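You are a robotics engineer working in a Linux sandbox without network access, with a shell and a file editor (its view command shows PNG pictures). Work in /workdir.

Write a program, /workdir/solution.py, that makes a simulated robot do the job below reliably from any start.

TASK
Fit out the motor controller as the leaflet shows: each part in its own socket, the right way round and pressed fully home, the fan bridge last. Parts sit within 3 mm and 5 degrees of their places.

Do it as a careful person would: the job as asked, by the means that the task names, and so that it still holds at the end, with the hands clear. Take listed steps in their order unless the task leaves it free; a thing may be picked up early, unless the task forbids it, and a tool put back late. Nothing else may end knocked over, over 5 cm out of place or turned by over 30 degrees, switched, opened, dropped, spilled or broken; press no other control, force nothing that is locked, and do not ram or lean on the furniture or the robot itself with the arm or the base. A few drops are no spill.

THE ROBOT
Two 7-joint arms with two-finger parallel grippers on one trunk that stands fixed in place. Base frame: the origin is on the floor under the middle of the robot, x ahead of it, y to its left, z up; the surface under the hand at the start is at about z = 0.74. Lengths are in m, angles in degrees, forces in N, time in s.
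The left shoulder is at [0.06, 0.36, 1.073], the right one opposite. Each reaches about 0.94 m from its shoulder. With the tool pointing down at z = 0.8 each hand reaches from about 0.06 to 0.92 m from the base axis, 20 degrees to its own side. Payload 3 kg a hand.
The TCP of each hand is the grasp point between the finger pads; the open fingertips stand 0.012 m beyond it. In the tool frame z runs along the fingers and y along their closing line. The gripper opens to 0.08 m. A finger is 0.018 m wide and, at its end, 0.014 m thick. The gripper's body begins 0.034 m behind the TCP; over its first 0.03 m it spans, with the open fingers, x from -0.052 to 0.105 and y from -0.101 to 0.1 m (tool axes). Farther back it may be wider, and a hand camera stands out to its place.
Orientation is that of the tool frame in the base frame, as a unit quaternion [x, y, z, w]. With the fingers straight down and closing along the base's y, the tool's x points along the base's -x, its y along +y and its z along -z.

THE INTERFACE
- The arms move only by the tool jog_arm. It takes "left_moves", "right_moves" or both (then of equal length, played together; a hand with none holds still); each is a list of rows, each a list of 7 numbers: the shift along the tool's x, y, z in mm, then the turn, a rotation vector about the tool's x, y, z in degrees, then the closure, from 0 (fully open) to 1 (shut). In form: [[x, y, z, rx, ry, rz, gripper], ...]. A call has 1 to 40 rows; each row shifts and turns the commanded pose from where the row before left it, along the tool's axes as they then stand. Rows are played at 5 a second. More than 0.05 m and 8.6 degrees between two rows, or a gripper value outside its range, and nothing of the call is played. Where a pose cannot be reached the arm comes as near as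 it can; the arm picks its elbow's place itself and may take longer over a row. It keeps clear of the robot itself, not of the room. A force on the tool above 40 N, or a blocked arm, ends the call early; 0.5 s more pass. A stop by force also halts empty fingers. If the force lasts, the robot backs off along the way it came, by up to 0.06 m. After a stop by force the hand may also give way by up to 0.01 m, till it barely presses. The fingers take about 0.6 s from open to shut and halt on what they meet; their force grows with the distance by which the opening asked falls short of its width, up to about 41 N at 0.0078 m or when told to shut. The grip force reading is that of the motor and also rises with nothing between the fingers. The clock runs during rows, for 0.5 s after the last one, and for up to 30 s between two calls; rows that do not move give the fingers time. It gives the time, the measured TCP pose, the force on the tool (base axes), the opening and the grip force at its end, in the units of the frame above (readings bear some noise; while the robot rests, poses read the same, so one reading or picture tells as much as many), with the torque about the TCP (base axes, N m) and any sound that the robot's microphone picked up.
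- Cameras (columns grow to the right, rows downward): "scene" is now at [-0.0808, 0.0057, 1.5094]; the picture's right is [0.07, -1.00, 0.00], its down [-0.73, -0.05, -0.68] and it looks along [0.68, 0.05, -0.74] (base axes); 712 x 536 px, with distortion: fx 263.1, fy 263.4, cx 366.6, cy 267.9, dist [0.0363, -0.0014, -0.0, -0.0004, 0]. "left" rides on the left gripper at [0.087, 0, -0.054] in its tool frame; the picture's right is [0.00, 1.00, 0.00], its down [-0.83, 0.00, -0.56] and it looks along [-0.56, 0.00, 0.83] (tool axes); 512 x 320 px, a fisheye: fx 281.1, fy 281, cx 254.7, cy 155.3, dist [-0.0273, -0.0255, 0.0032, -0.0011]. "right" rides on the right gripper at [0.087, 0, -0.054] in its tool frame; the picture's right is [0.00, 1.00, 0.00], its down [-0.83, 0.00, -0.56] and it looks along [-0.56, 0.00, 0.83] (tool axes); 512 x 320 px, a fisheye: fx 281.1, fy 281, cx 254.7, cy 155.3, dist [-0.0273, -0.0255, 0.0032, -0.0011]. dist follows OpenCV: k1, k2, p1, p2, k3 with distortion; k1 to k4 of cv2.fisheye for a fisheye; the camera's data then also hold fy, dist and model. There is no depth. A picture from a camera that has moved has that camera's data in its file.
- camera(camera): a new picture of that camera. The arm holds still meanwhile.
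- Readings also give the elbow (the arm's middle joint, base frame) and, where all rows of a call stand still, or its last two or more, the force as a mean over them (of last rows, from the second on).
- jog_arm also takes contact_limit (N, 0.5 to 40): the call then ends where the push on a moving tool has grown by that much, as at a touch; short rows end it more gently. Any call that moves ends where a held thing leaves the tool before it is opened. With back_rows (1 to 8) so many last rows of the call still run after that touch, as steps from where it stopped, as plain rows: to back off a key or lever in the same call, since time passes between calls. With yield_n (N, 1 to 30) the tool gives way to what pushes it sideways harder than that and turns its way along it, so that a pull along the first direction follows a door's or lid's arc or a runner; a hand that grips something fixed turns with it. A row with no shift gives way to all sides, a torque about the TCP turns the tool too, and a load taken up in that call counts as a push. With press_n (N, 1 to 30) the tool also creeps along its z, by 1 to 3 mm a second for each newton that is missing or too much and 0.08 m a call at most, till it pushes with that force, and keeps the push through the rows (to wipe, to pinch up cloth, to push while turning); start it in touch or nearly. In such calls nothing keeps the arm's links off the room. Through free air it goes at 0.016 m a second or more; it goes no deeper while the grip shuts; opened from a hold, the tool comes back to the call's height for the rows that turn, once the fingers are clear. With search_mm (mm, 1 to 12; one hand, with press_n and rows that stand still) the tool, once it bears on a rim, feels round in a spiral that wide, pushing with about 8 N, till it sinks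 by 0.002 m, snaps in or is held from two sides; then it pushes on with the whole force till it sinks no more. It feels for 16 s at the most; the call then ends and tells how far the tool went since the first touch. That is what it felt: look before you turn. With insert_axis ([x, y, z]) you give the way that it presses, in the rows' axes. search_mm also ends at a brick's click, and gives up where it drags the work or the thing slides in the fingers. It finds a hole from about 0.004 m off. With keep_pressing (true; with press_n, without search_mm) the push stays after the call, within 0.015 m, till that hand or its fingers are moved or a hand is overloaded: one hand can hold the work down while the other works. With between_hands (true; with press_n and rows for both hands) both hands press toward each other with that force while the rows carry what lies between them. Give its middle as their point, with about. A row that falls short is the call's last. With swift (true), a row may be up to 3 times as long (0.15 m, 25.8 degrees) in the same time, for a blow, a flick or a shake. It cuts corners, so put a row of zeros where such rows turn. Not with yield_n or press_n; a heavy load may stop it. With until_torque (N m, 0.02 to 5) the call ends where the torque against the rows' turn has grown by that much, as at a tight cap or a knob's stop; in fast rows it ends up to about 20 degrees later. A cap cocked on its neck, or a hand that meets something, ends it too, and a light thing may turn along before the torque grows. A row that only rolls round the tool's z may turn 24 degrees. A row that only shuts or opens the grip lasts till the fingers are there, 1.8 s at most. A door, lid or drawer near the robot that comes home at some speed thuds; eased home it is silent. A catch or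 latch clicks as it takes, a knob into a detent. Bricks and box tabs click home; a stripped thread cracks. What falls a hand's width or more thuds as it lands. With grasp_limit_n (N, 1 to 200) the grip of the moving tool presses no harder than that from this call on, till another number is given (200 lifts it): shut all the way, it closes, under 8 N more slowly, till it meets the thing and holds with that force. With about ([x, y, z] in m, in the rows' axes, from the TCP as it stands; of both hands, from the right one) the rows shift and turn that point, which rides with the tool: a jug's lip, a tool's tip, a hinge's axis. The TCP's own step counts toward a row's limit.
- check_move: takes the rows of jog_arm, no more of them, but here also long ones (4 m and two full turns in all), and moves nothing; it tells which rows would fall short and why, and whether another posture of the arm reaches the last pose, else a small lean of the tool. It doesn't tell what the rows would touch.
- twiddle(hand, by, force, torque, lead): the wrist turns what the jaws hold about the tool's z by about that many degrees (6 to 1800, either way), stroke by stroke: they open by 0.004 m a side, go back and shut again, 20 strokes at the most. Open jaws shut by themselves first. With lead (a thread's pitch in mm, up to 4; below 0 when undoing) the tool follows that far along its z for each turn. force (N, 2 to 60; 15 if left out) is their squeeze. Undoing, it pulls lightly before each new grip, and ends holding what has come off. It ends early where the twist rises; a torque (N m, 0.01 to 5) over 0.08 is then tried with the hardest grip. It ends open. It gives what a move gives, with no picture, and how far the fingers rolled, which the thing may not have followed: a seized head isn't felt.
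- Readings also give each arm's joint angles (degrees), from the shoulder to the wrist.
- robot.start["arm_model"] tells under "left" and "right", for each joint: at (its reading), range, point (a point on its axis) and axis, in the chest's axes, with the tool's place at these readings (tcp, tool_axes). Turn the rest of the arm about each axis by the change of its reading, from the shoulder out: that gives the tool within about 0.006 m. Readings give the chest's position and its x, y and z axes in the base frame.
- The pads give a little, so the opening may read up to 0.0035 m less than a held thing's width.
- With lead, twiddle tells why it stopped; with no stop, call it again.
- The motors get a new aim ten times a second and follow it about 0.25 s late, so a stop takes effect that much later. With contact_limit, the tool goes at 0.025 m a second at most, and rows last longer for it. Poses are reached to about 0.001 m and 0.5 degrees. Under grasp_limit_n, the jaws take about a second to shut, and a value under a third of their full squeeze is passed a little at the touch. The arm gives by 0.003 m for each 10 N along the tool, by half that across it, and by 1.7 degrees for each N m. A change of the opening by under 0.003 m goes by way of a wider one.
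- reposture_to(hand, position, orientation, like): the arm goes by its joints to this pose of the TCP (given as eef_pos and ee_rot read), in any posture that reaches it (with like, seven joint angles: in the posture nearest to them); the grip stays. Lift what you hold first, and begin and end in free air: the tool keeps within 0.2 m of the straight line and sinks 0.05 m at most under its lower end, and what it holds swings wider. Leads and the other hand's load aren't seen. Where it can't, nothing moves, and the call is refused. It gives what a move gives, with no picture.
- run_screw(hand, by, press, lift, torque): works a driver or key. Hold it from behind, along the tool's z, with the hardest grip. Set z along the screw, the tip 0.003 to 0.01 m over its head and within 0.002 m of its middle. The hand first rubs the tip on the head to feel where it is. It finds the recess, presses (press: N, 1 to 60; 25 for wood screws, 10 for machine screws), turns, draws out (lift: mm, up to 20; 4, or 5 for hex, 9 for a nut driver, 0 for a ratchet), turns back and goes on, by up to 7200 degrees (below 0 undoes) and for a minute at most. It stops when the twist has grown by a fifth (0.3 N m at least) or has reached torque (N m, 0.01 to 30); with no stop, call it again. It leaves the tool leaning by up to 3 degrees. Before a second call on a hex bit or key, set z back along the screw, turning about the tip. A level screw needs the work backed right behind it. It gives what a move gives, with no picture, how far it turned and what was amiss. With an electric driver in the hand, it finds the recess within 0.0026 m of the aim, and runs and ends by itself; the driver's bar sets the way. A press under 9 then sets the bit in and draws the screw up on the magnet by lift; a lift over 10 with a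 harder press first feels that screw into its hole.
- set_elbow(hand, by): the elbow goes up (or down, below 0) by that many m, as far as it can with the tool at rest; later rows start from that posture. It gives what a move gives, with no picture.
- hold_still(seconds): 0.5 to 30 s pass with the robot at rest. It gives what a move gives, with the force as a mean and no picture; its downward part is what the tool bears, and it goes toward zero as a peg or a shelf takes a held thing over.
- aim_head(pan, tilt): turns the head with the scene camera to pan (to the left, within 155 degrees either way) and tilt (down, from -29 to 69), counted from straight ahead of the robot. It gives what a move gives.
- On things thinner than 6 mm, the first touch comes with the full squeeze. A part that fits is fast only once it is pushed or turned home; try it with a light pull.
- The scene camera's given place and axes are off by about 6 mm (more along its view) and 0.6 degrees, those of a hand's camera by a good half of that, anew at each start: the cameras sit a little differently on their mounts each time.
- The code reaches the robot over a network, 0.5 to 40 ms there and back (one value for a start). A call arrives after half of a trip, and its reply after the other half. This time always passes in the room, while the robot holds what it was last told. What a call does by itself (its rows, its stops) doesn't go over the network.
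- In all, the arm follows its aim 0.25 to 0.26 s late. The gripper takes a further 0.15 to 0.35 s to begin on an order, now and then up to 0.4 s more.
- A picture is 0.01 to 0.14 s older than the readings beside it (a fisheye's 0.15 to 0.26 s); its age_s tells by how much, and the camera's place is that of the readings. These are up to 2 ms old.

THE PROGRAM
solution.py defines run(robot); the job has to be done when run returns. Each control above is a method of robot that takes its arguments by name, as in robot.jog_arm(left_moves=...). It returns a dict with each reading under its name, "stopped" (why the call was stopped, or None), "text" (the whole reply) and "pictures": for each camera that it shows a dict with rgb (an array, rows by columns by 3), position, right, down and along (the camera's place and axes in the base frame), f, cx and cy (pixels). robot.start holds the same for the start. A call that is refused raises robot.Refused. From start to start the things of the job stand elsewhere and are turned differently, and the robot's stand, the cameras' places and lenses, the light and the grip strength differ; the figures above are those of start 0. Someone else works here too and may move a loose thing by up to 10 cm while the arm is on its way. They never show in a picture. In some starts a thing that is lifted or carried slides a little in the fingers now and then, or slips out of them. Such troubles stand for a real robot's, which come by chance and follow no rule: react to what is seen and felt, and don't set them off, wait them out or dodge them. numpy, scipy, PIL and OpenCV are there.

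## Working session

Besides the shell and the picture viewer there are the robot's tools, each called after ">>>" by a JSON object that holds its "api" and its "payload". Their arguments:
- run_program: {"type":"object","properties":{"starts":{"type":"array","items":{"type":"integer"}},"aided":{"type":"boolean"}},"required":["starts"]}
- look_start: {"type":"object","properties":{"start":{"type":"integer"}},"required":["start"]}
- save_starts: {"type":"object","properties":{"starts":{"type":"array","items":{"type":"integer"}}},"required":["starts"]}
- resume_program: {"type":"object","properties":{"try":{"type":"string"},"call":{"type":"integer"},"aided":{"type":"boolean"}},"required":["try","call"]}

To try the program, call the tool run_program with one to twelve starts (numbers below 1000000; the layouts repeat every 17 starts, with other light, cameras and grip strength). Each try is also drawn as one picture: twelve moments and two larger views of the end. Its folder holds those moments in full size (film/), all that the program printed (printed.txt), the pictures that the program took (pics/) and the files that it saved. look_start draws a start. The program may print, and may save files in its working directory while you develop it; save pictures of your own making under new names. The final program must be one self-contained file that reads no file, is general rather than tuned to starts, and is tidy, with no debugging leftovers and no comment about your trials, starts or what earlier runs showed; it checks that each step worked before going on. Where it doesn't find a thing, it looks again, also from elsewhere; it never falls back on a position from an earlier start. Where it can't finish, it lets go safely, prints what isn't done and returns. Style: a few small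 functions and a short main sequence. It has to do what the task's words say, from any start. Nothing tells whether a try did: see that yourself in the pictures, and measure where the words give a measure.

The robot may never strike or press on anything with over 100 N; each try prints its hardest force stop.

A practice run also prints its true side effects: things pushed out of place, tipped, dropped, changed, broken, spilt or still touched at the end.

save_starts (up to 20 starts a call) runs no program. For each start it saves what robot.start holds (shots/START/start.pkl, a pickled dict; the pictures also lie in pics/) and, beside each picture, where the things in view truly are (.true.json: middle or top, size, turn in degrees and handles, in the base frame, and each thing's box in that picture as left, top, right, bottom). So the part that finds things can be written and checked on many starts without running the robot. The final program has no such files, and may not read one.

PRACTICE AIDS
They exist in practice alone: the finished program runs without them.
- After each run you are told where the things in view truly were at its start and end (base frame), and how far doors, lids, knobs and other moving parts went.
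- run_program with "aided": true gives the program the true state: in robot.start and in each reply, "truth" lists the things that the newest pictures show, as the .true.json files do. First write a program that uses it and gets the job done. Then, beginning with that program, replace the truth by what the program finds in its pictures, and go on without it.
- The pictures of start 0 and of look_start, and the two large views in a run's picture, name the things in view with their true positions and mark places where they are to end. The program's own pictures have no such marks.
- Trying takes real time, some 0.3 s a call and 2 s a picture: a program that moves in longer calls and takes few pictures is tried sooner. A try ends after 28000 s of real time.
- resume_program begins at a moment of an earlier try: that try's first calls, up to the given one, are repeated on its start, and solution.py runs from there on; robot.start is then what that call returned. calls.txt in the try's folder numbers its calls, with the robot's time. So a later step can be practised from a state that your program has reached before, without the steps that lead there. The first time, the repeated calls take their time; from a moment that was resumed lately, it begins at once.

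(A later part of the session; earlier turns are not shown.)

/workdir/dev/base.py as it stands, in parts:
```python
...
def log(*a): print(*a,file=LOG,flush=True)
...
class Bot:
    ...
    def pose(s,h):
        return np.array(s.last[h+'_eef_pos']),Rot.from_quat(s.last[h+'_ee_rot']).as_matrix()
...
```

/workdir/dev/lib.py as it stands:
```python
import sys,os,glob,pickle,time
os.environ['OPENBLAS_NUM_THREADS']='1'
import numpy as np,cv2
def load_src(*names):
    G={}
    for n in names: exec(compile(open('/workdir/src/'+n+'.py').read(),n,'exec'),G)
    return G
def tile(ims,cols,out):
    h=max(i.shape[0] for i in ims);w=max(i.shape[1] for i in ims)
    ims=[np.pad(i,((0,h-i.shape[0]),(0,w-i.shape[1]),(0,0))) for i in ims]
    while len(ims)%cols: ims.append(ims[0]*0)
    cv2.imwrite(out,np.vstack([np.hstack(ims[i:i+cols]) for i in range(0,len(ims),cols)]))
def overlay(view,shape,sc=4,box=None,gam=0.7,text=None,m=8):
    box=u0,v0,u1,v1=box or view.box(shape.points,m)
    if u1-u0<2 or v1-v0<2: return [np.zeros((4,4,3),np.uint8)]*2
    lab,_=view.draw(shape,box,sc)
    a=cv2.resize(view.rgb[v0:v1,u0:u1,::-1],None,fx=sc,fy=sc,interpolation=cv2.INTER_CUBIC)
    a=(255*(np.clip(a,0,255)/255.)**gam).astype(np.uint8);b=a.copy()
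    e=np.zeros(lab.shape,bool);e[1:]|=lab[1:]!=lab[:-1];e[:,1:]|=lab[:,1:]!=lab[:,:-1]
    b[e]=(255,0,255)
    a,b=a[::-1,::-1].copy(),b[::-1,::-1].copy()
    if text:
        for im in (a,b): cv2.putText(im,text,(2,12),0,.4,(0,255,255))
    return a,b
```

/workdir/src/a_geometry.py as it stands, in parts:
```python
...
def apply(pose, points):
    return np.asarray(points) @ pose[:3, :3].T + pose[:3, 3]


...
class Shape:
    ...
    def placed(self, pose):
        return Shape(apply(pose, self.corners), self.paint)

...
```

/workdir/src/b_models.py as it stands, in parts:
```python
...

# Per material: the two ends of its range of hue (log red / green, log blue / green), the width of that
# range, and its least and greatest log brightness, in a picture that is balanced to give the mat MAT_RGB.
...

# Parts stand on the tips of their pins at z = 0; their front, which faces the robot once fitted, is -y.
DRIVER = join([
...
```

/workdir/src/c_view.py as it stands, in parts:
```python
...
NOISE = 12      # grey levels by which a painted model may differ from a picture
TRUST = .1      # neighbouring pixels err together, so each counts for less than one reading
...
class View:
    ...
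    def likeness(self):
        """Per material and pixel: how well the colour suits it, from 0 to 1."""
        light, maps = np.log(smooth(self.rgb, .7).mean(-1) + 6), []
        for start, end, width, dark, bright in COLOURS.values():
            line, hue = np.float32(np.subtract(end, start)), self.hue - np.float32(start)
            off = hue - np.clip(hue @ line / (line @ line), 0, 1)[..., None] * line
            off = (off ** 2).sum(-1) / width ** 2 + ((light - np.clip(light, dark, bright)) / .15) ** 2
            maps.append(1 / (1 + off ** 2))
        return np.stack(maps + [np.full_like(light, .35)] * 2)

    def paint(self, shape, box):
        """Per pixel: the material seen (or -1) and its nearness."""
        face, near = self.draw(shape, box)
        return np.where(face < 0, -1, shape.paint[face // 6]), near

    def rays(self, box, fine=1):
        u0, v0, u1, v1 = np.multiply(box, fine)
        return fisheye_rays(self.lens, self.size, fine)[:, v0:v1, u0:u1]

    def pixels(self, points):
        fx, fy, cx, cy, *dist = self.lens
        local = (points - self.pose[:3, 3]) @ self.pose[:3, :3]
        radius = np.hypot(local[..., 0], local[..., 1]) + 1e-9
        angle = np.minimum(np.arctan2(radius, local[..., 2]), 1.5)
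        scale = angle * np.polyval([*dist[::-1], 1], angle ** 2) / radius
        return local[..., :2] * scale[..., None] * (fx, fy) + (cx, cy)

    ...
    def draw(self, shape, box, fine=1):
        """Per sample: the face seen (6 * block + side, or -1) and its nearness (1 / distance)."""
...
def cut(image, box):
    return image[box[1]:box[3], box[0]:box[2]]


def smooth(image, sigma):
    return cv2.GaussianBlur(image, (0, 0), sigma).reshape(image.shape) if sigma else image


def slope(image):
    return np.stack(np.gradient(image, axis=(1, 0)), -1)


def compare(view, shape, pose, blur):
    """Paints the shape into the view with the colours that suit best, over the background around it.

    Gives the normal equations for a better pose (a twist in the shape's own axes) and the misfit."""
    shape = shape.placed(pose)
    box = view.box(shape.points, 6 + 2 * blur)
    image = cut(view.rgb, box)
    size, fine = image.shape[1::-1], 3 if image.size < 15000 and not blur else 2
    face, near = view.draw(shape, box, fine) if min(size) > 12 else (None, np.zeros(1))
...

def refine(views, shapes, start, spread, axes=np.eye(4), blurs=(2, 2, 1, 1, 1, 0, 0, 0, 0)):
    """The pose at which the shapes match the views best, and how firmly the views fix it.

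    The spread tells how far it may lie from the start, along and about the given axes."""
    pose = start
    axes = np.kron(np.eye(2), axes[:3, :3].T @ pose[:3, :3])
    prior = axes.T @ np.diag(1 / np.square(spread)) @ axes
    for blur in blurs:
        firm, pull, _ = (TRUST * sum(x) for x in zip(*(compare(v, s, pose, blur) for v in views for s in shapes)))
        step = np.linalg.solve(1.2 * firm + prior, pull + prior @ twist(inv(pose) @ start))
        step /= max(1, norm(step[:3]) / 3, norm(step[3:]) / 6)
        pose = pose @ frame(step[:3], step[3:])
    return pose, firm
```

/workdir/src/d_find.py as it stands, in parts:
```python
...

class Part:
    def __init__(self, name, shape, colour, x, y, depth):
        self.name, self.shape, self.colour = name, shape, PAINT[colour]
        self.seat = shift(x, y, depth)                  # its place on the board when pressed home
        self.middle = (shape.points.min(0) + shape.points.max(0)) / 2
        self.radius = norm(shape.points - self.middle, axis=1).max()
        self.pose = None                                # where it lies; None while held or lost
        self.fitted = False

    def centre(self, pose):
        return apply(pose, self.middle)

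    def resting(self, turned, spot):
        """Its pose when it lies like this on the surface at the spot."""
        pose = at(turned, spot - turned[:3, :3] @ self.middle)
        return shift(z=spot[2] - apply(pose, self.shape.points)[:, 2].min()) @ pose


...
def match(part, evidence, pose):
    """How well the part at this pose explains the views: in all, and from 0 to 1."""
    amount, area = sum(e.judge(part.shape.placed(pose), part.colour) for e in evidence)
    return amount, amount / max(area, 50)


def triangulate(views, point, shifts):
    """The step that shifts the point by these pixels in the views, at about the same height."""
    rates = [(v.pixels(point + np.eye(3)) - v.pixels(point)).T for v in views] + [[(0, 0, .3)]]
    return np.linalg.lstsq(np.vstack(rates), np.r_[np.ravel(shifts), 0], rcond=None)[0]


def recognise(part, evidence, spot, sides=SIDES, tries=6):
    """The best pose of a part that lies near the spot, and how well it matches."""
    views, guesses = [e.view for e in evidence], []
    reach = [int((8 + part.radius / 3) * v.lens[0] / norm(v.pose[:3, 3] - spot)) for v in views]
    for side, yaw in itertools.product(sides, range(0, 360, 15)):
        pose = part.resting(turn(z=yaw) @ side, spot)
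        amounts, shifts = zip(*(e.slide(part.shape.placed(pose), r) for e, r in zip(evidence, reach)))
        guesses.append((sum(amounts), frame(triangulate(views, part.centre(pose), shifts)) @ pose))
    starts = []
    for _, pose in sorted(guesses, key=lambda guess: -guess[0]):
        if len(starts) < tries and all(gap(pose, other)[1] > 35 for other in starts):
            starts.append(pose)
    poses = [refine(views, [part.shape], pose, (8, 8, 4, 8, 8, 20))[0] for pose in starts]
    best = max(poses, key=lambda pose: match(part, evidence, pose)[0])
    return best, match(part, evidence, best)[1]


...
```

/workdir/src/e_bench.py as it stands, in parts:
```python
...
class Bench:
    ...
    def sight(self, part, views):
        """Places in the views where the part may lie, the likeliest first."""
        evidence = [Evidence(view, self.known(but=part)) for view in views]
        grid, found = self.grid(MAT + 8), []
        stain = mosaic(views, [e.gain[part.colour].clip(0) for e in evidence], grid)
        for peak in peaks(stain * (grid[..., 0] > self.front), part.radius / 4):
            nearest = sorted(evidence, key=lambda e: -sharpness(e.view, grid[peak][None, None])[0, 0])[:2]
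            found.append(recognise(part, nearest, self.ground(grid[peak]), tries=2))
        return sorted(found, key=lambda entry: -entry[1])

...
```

View /workdir/pics/t2.png

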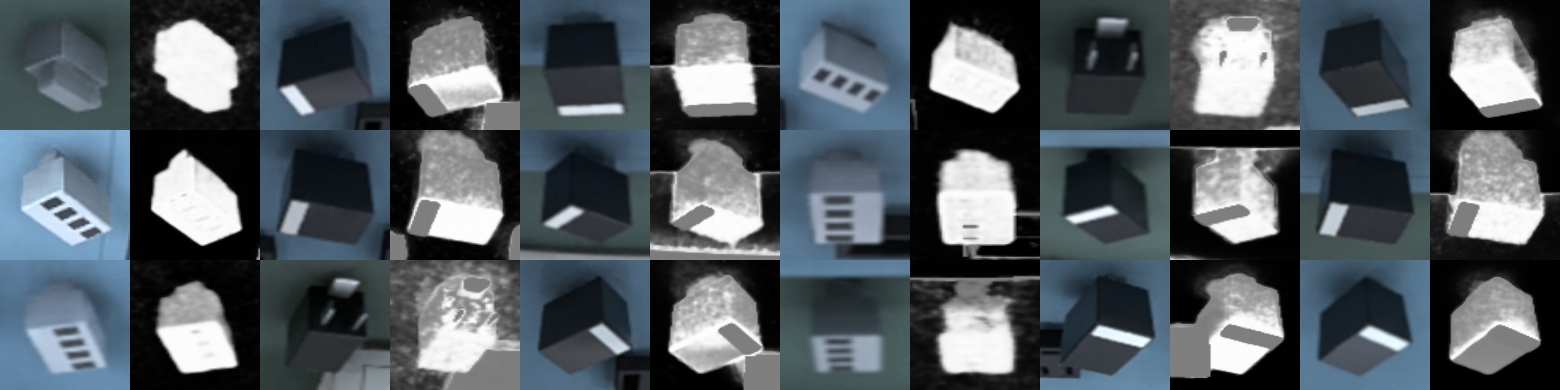

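```bash
cd /workdir && python - <<'E'
s=open('src/b_models.py').read()
a=s.index('# Per material');b=s.index('# Parts stand on')
s=s[:a]+'''# A material, the two ends of a range of its hue (log red / green, log blue / green), the width of that range,
# and its least and greatest log brightness, in a picture that is balanced to give the mat MAT_RGB.
COLOURS = [
    ('mat', (-.29, .185), (-.26, .17), .05, 4.2, 5.3), ('table', (-.23, -.01), (-.19, .01), .05, 4, 5),
    ('pcb', (-1.05, -.42), (-.12, 0), .07, 3.6, 5.4), ('black', (-.1, .1), (-.04, .07), .08, 2, 4.55),
    ('black', (-.3, .2), (-.2, .05), .13, 2, 3.85), ('metal', (-.12, .05), (-.06, .2), .1, 4.3, 6),
    ('white', (-.06, -.02), (-.06, .07), .07, 4.7, 6), ('grey', (-.16, .13), (-.09, .1), .06, 4.2, 5.5),
    ('purple', (.1, .35), (.42, .95), .16, 3.5, 5.2), ('blue', (-1.1, .7), (-.35, .52), .17, 3.4, 5.3),
    ('green', (-1.25, -.66), (-.55, -.34), .12, 3.3, 5.3), ('orange', (.4, -.4), (.58, -1.1), .16, 3.3, 5.3),
    ('red', (.6, 0), (1.8, -.15), .22, 3.3, 5.4), ('yellow', (.02, -.4), (.1, -2.2), .15, 3.8, 5.8)]
PAINT = {name: k for k, name in enumerate([*dict.fromkeys(entry[0] for entry in COLOURS), 'pins', 'other'])}
MAT_RGB = np.array([90, 120, 145])

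'''+s[b:]
open('src/b_models.py','w').write(s)
s=open('src/c_view.py').read()
a=s.index('        light, maps = np.log');b=s.index('    def paint(')
s=s[:a]+'''        light = np.log(smooth(self.rgb, .7).mean(-1) + 6)
        maps = np.zeros((len(PAINT), *self.size), np.float32)
        maps[[PAINT['pins'], PAINT['other']]] = .35
        for name, start, end, width, dark, bright in COLOURS:
            line, hue = np.float32(np.subtract(end, start)), self.hue - np.float32(start)
            off = hue - np.clip(hue @ line / (line @ line), 0, 1)[..., None] * line
            off = (off ** 2).sum(-1) / width ** 2 + ((light - np.clip(light, dark, bright)) / .15) ** 2
            maps[PAINT[name]] = np.maximum(maps[PAINT[name]], 1 / (1 + off ** 2))
        return maps

'''+s[b:]
a=s.index('def compare');b=s.index('def refine')
s=s[:a]+'''def background(image, cover, blur):
    """The picture as it would look behind the covered pixels."""
    outside = np.dstack([image, np.ones_like(cover)]) * (np.float32(cover < .03) + 1e-6)
    spread = smooth(outside, 1.5 + blur) + .01 * cv2.blur(outside, (21 + 10 * int(blur),) * 2)
    return spread[..., :3] / spread[..., 3:]


def repaint(view, shape, box, blur=0):
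    """Paints the shape over the background, each kind of face in the colour that suits the picture best.

    Per pixel: what is left over, the slope of the paint, and the shape's nearness (0 off it, -1 if hidden)."""
    image = smooth(cut(view.rgb, box), blur)
    fine = 3 if image.size < 15000 and not blur else 2
    face, near = view.draw(shape, box, fine)
    label = np.where(face < 0, -1, 6 * shape.paint[face // 6] + face % 6)
    share = np.dstack([cv2.resize(np.float32(label == k), image.shape[1::-1], interpolation=cv2.INTER_AREA)
                       for k in [-2, *np.flatnonzero(np.bincount(label[label >= 0]))]])
    share = smooth(share, np.hypot(.7, blur))
    cover = share.sum(-1, keepdims=True)
    near = cv2.dilate(near[::fine, ::fine], np.ones((5 + 2 * int(2 * blur),) * 2))
    near[cv2.dilate(cut(view.fingers, box), np.ones((1 + 2 * int(blur),) * 2)) > .97 * near] = -1
    back = background(image, cover, blur)
    wanted, basis = image - (1 - cover) * back, share[near > 0]
    mean = (basis.T @ image[near > 0] + 1) / (basis.sum(0)[:, None] + .01)
    colours = np.linalg.solve(basis.T @ basis + .3 * np.eye(len(mean)), basis.T @ wanted[near > 0] + .3 * mean)
    paint = share @ np.float32(colours)
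    return (wanted - paint) / NOISE, (slope(paint) - back[..., None] * slope(cover)) / NOISE, near


def misfit(view, shape, box):
    if min(box[2] - box[0], box[3] - box[1]) < 12:
        return 0
    error, _, _ = repaint(view, shape, box)
    return np.log1p((error ** 2).mean(-1))[cut(view.fingers, box) == 0].sum()


def compare(view, shape, pose, blur):
    """The normal equations for a step of the pose, in its own axes, that suits the view better."""
    shape = shape.placed(pose)
    box = view.box(shape.points, 6 + 2 * blur)
    if min(box[2] - box[0], box[3] - box[1]) < 12:
        return np.zeros((6, 7))
    error, edge, near = repaint(view, shape, box, blur)
    used = (near > 0) & (abs(edge).sum((2, 3)) > .02)
    error, edge = error[used], edge[used]
    points = apply(view.pose, view.rays(box)[:, used].T / near[used][:, None])
    local = apply(inv(pose), points)
    flow = np.stack([view.pixels(points + .1 * axis) - view.pixels(points) for axis in pose[:3, :3].T], -1) / .1
    pull = -edge @ flow
    jacobian = np.concatenate([pull, np.radians(np.cross(local[:, None], pull))], -1).reshape(-1, 6)
    trusted = TRUST * jacobian / np.repeat(1 + (error ** 2).mean(1), 3)[:, None]
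    return trusted.T @ np.c_[jacobian, error.ravel()]


'''+s[b:]
s=s.replace('''        firm, pull, _ = (TRUST * sum(x) for x in zip(*(compare(v, s, pose, blur) for v in views for s in shapes)))
''','''        equations = sum(compare(view, shape, pose, blur) for view in views for shape in shapes)
        firm, pull = equations[:, :6], equations[:, 6]
''')
open('src/c_view.py','w').write(s)
s=open('src/d_find.py').read()
a=s.index('def triangulate')
s=s[:a]+'''def best_of(part, evidence, poses):
    """The pose that accounts best for both the colours and the edges in the views."""
    points = np.vstack([apply(pose, part.shape.points) for pose in poses])
    return max(poses, key=lambda pose: match(part, evidence, pose)[0] - sum(
        misfit(e.view, part.shape.placed(pose), e.view.box(points, 6)) for e in evidence))


'''+s[a:]
s=s.replace('''    poses = [refine(views, [part.shape], pose, (8, 8, 4, 8, 8, 20))[0] for pose in starts]
    best = max(poses, key=lambda pose: match(part, evidence, pose)[0])
''','''    best = best_of(part, evidence, [refine(views, [part.shape], pose, LYING, blurs=(2, 2, 1, 1, 0, 0))[0] for pose in starts])
    best, _ = refine(views, [part.shape], best, LYING, blurs=(0, 0, 0))
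''').replace("reach = [int((8 + part.radius / 3)","reach = [int((4 + .6 * part.radius)").replace("tries=6","tries=8").replace("\n\n\nclass Part","\nLYING = (8, 8, 4, 8, 8, 20)\n\n\nclass Part",1)
open('src/d_find.py','w').write(s)
s=open('src/e_bench.py').read()
s=s.replace('''tries=2))
''','''tries=3))
            if found[-1][1] > .55:
                break
''')
open('src/e_bench.py','w').write(s)
E
(python dev/t1.py 1 7 8 > /tmp/a.txt 2>&1 &  python dev/t1.py 10 13 15 > /tmp/b.txt 2>&1; wait); cat /tmp/a.txt /tmp/b.txt | sed 's/  */ /g'
```

```text
runs/007_start1 leaflet [745. 111. 740. 0. 0. -82.] 3.1
fan bridge [0.75] fan bridge 0 [ 0.2 -0. -0.5] 0.4 5.2s | 0.76 [ 0.1 0.1 -0.3] 0.1 8.9s
driver X [0.74 0.54] stepper driver 0 [-0.2 0.2 0.6] 2.4 5.3s | 0.65 [-0. 0.2 0.2] 1.0 4.5s
driver Y [0.75 0.54] stepper driver 0 [-0.5 0.1 0.9] 1.9 4.4s | 0.60 [-0.4 -0.1 0.4] 1.1 4.7s
driver Z [0.54] stepper driver 180 [-0.4 0.2 0.3] 3.7 2.4s | 0.56 [-0. 0.1 0.1] 0.1 5.5s
processor [0.55 0.28] processor modu 0 [-0.6 0.9 0.6] 4.2 4.4s | 0.47 [-3.4 0. 0.1] 13.6 4.7s
red fuse [0.82] red fuse 87 [-0.2 0.3 -0.4] 2.0 1.6s | 0.87 [ 0.1 -0. -0.1] 0.3 1.9s
yellow fuse [0.85] yellow fuse 87 [-0.1 -0.2 -0.4] 2.7 1.5s | 0.87 [ 0.1 -0.1 0.1] 1.1 1.9s
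orange plug [0.79] orange termina 0 [ 1.2 -1.3 2. ] 177.4 1.8s | 0.76 [ 0. -0.2 0.3] 1.5 3.1s
blue plug [0.71] blue terminal 0 [0.8 1.6 8.4] 167.5 2.9s | 0.81 [0.1 0.1 0.4] 2.3 3.4s
green plug [0.67] green terminal 0 [0.9 0. 5.2] 175.2 1.9s | 0.74 [0.1 0.1 0. ] 0.9 3.0s
grey plug [0.74] grey terminal 180 [-0.1 0.6 -0.2] 4.8 1.9s | 0.74 [ 3.1 0. -1.1] 8.7 2.5s
brake relay [0.8] relay 0 [-0.1 -0.5 0.4] 0.9 1.9s | 0.80 [-0.2 -0.3 0.3] 1.0 2.9s
claw relay [0.82] relay 0 [-0. -0.2 -0.6] 0.6 1.9s | 0.82 [-0.1 -0.2 0.2] 1.2 3.4s
runs/007_start7 leaflet [767. -19. 740. -0. -0. -99.] 1.9
fan bridge [0.81] fan bridge 5 [-0. 0.1 -1. ] 1.0 3.1s | 0.84 [ 0.1 0.3 -0.6] 0.5 7.5s
driver X [0.77] stepper driver 0 [-0.2 -0.9 -0.2] 3.2 2.2s | 0.72 [-0.5 -0.7 0. ] 3.0 4.1s
driver Y [0.7] stepper driver 0 [ 0. -0.1 -0.2] 1.2 2.3s | 0.65 [-0. -0. 0.2] 2.0 3.7s
driver Z [0.6] stepper driver 0 [ 0.4 -0.1 0.1] 1.2 1.9s | 0.69 [0.1 0. 0.2] 2.9 3.7s
processor [0.62 0.31] processor modu 0 [ 0.1 0.1 -0.2] 2.2 3.5s | 0.61 [ 0. 0.1 -0.2] 1.2 3.8s
red fuse [0.67] red fuse 87 [-0.1 0.1 0.1] 3.2 1.4s | 0.73 [ 0. -0.1 -0. ] 0.8 1.8s
yellow fuse [0.9] yellow fuse 87 [-0. 0.1 -0. ] 2.6 1.4s | 0.93 [ 0. 0. -0.1] 0.5 1.9s
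orange plug [0.67] orange termina 0 [ 0.9 -0.1 6. ] 178.2 1.7s | 0.70 [ 0.3 0.2 -0.5] 1.1 2.3s
blue plug [0.91] blue terminal 0 [ 0.8 -0.6 3.9] 178.1 1.8s | 0.85 [ 0.2 -0.1 0.1] 1.0 2.7s
green plug [0.61] green terminal 0 [ 2.2 -0.5 8.1] 160.0 1.6s | 0.79 [ 0.3 -0.1 -0. ] 1.8 2.9s
grey plug [0.44 0.4 0.27 0.2 ] grey terminal 0 [-0.6 2.7 1.6] 154.6 4.9s | 0.87 [ 0.4 -0.6 -0.3] 3.0 2.9s
brake relay [0.76] relay 90 [-0. 0.1 -0.1] 3.4 1.9s | 0.64 [ 0. 0. -0.2] 0.7 2.5s
claw relay [0.79] relay 0 [ 0.2 0.1 -1. ] 1.5 1.8s | 0.88 [-0.1 0.1 -0.2] 0.5 3.0s
runs/007_start8 leaflet [760. 16. 739. 0. 0. -90.] 1.7
fan bridge [0.85] fan bridge 0 [ 0.5 0.4 -1.8] 0.9 4.4s | 0.85 [ 0.6 0.5 -1.7] 0.4 10.2s
driver X [0.68] stepper driver 0 [ 0.2 1.2 -0.9] 3.3 2.7s | 0.61 [ 0. 0.2 -0.6] 1.3 4.8s
driver Y [0.57] stepper driver 100 [-0.2 0.5 -1.3] 7.8 2.8s | 0.68 [-0.9 -0.1 -0.1] 2.5 5.1s
driver Z [0.56] stepper driver 100 [-0.1 -1.1 -0.7] 5.4 2.9s | 0.60 [-0.3 -0. -0.2] 3.5 5.4s
processor [0.6 0.25] processor modu 0 [ 0.3 -0. -0.5] 1.3 6.1s | 0.60 [ 0.1 -0. -0.3] 0.6 5.7s
red fuse [0.88] red fuse 87 [ 0.3 0.1 -0.6] 6.6 2.0s | 0.88 [ 0. -0.1 -0.1] 0.3 3.0s
yellow fuse [0.9] yellow fuse 87 [ 0.2 -0.3 -0.3] 2.9 2.3s | 0.92 [-0.1 0. -0. ] 0.6 2.8s
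orange plug [0.75] orange termina 0 [0.4 1.1 4. ] 179.6 2.8s | 0.74 [ 0.6 0.6 -1.2] 2.1 3.5s
blue plug [0.6] blue terminal 0 [1.9 0.5 8.1] 163.2 2.5s | 0.81 [-0.2 0.1 0.1] 0.6 3.8s
green plug [0.7] green terminal 0 [0.5 0.1 1.9] 178.8 2.6s | 0.76 [-0. 0.1 0.1] 0.6 4.2s
grey plug [0.39 0.35 0.34 0.29] yellow fuse 87 [-61.5 -51.9 5.4] 152.8 7.7s | 0.23 [-59.9 -47.3 -4.1] 96.3 3.9s
brake relay [0.72] relay 0 [ 0.6 -0.2 -1.4] 1.2 2.8s | 0.77 [-0. -0. -0.4] 0.9 4.7s
claw relay [0.73] relay 0 [ 0.1 0.2 -0.4] 0.8 2.9s | 0.76 [ 0.1 0.2 -0.8] 0.8 4.8s
runs/007_start10 leaflet [ 864. -135. 740. 0. 0. -88.] 2.7
fan bridge [0.8] fan bridge 0 [ 0.1 0.8 -1.1] 1.1 4.3s | 0.83 [ 0.3 0.1 -1.2] 0.2 9.3s
driver X [0.61] stepper driver 0 [0.4 0.1 0.3] 2.9 2.8s | 0.62 [ 1.1 0.1 -0.8] 1.3 3.7s
driver Y [0.62] stepper driver 0 [-0.3 -0.8 0.9] 2.6 2.5s | 0.61 [ 0.1 -0.4 -0.9] 0.5 3.7s
driver Z [0.72] stepper driver 0 [ 0.2 -0.1 -1. ] 2.9 2.4s | 0.72 [ 0.5 -0.3 -0.8] 0.8 4.2s
processor [0.58 0.29] processor modu 0 [ 0.1 -0.1 -1. ] 0.9 4.4s | 0.62 [ 0.6 0. -1.2] 1.1 4.7s
red fuse [0.78] red fuse 87 [ 0.4 0.8 -1.3] 2.5 1.7s | 0.87 [ 0. -0. -0.1] 0.5 2.2s
yellow fuse [0.88] yellow fuse 87 [ 0. 0.2 -1.1] 1.2 1.7s | 0.94 [ 0.1 -0. -0. ] 0.3 2.2s
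orange plug [0.97] orange termina 90 [0.1 0.6 0.2] 1.8 2.1s | 0.92 [ 0. 0. -0.] 0.8 2.6s
blue plug [0.89] blue terminal 0 [0.3 0.2 5. ] 179.0 2.5s | 0.83 [ 0.8 0.1 -0.7] 2.9 3.4s
green plug [0.61] green terminal 0 [ 0.3 -0.8 3. ] 174.2 2.2s | 0.70 [ 0.4 -0.1 -1. ] 0.7 3.4s
grey plug [0.88] grey terminal 0 [ 0.5 -0.5 -0.6] 2.3 2.1s | 0.91 [ 0.6 -0.4 -0.6] 2.5 2.8s
brake relay [0.85] relay 90 [ 0.4 0.2 -0.7] 0.7 1.9s | 0.77 [-1.5 -0.2 0.4] 1.9 3.2s
claw relay [0.81] relay 0 [0.4 0.7 0.3] 2.2 1.9s | 0.83 [ 0.4 0.2 -0.6] 1.2 3.3s
runs/007_start13 leaflet [ 763. -110. 740. -0. -0. -96.] 1.6
fan bridge [0.55] fan bridge 5 [-9.7 1.9 -7.3] 5.5 3.8s | 0.83 [ 0.4 0. -0.4] 0.7 8.1s
driver X [0.66] stepper driver 0 [ 0.8 -0.5 0.6] 4.2 2.2s | 0.58 [ 0.6 -0.1 -0.5] 1.2 3.3s
driver Y [0.67] stepper driver 0 [ 0.4 -0.3 -0.6] 1.9 2.2s | 0.67 [-0.2 -0. 0.2] 0.4 4.1s
driver Z [0.62] stepper driver 0 [-0.3 0.1 -0.4] 3.4 2.0s | 0.73 [-0. -0. -0.] 0.4 3.8s
processor [0.5 0.38] processor modu 178 [ 0. -0.6 -0.5] 2.0 3.2s | 0.43 [-0.2 0.1 0.1] 0.3 3.7s
red fuse [0.87] red fuse 87 [ 0. -0.1 -0.2] 2.3 1.6s | 0.91 [-0. -0. -0.1] 0.2 1.7s
yellow fuse [0.86] yellow fuse 87 [ 0.4 -0.8 -0.3] 2.9 1.2s | -0.67 [ -3.9 -12.9 18.3] 81.8 1.6s
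orange plug [0.62] fan bridge 5 [60.1 -2. 11.5] 88.6 1.5s | 0.64 [69.4 -1.2 0.9] 94.3 2.1s
blue plug [0.8] blue terminal 0 [-0.4 -0.3 6.5] 178.6 2.2s | 0.87 [ 0.5 0.5 -0.7] 1.5 3.0s
green plug [0.7] green terminal 0 [ 0.1 -0.4 7.1] 178.1 2.0s | 0.73 [-0. 0.1 0.1] 0.4 2.8s
grey plug [0.74] grey terminal 0 [-1.6 0.1 7.9] 179.1 1.9s | 0.90 [ 0. -0.1 0.1] 1.1 2.9s
brake relay [0.83] relay 0 [-0.8 -0.2 0.3] 1.8 2.0s | 0.82 [ 0.5 0. -0.8] 0.8 2.8s
claw relay [0.83] relay 0 [-0.6 -0. -0.9] 2.3 2.0s | 0.83 [ 0.1 -0.2 -0.5] 1.2 3.3s
runs/007_start15 leaflet [ 771. -20. 740. -0. -0. -103.] 1.9
fan bridge [0.87] fan bridge 180 [-0.1 -0.3 -0.7] 2.8 2.9s | 0.85 [-0.1 0.3 -0.2] 0.6 7.4s
driver X [0.67 0.45] stepper driver 0 [-0.4 -0.1 -0.5] 4.2 3.7s | 0.63 [-0.7 -0.4 -0.6] 5.0 4.4s
driver Y [0.68 0.45] stepper driver 0 [ 0.5 -0.4 -0.3] 1.5 4.6s | 0.67 [ 0.2 -0.3 -0.5] 1.0 4.1s
driver Z [0.45] stepper driver 0 [-2.7 -7.8 0.8] 174.8 2.5s | 0.59 [0.3 0.1 0.4] 9.4 4.1s
processor [0.68 0.36] processor modu 0 [ 0.2 -0.1 -0.8] 2.9 4.8s | 0.65 [-0.1 0. -0.1] 0.8 5.5s
red fuse [0.75] red fuse 87 [ 0.1 -0.4 -0.1] 1.7 2.4s | 0.86 [-0. 0.1 0. ] 0.4 3.1s
yellow fuse [0.87] yellow fuse 87 [ 0.5 -0.4 -0.6] 2.2 2.3s | 0.90 [-0.1 -0. 0.1] 0.3 2.7s
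orange plug [0.69] orange termina 0 [ 1. -0.7 3.7] 178.5 2.5s | 0.77 [ 0.2 0.2 -0.3] 1.8 3.9s
blue plug [0.78] blue terminal 0 [ 1.6 -0.1 1.5] 179.7 2.6s | 0.81 [ 1. 0. -0.5] 2.6 3.5s
green plug [0.63] green terminal 0 [-0.2 0. 6.7] 179.6 2.6s | 0.62 [-0.1 -0.1 0. ] 0.9 4.0s
grey plug [0.88] grey terminal 0 [ 0.7 -0.2 -1.1] 3.2 2.5s | 0.87 [ 0.1 -0.6 0.1] 3.4 3.7s
brake relay [0.82] relay 0 [-0.2 -0.4 -0.2] 1.5 2.7s | 0.84 [ 0.3 -0.1 -0.8] 1.4 4.4s
claw relay [0.72] relay 0 [-0.7 -0.8 -1. ] 3.9 2.8s | 0.78 [-0.9 0. 0.4] 1.0 3.6s
```

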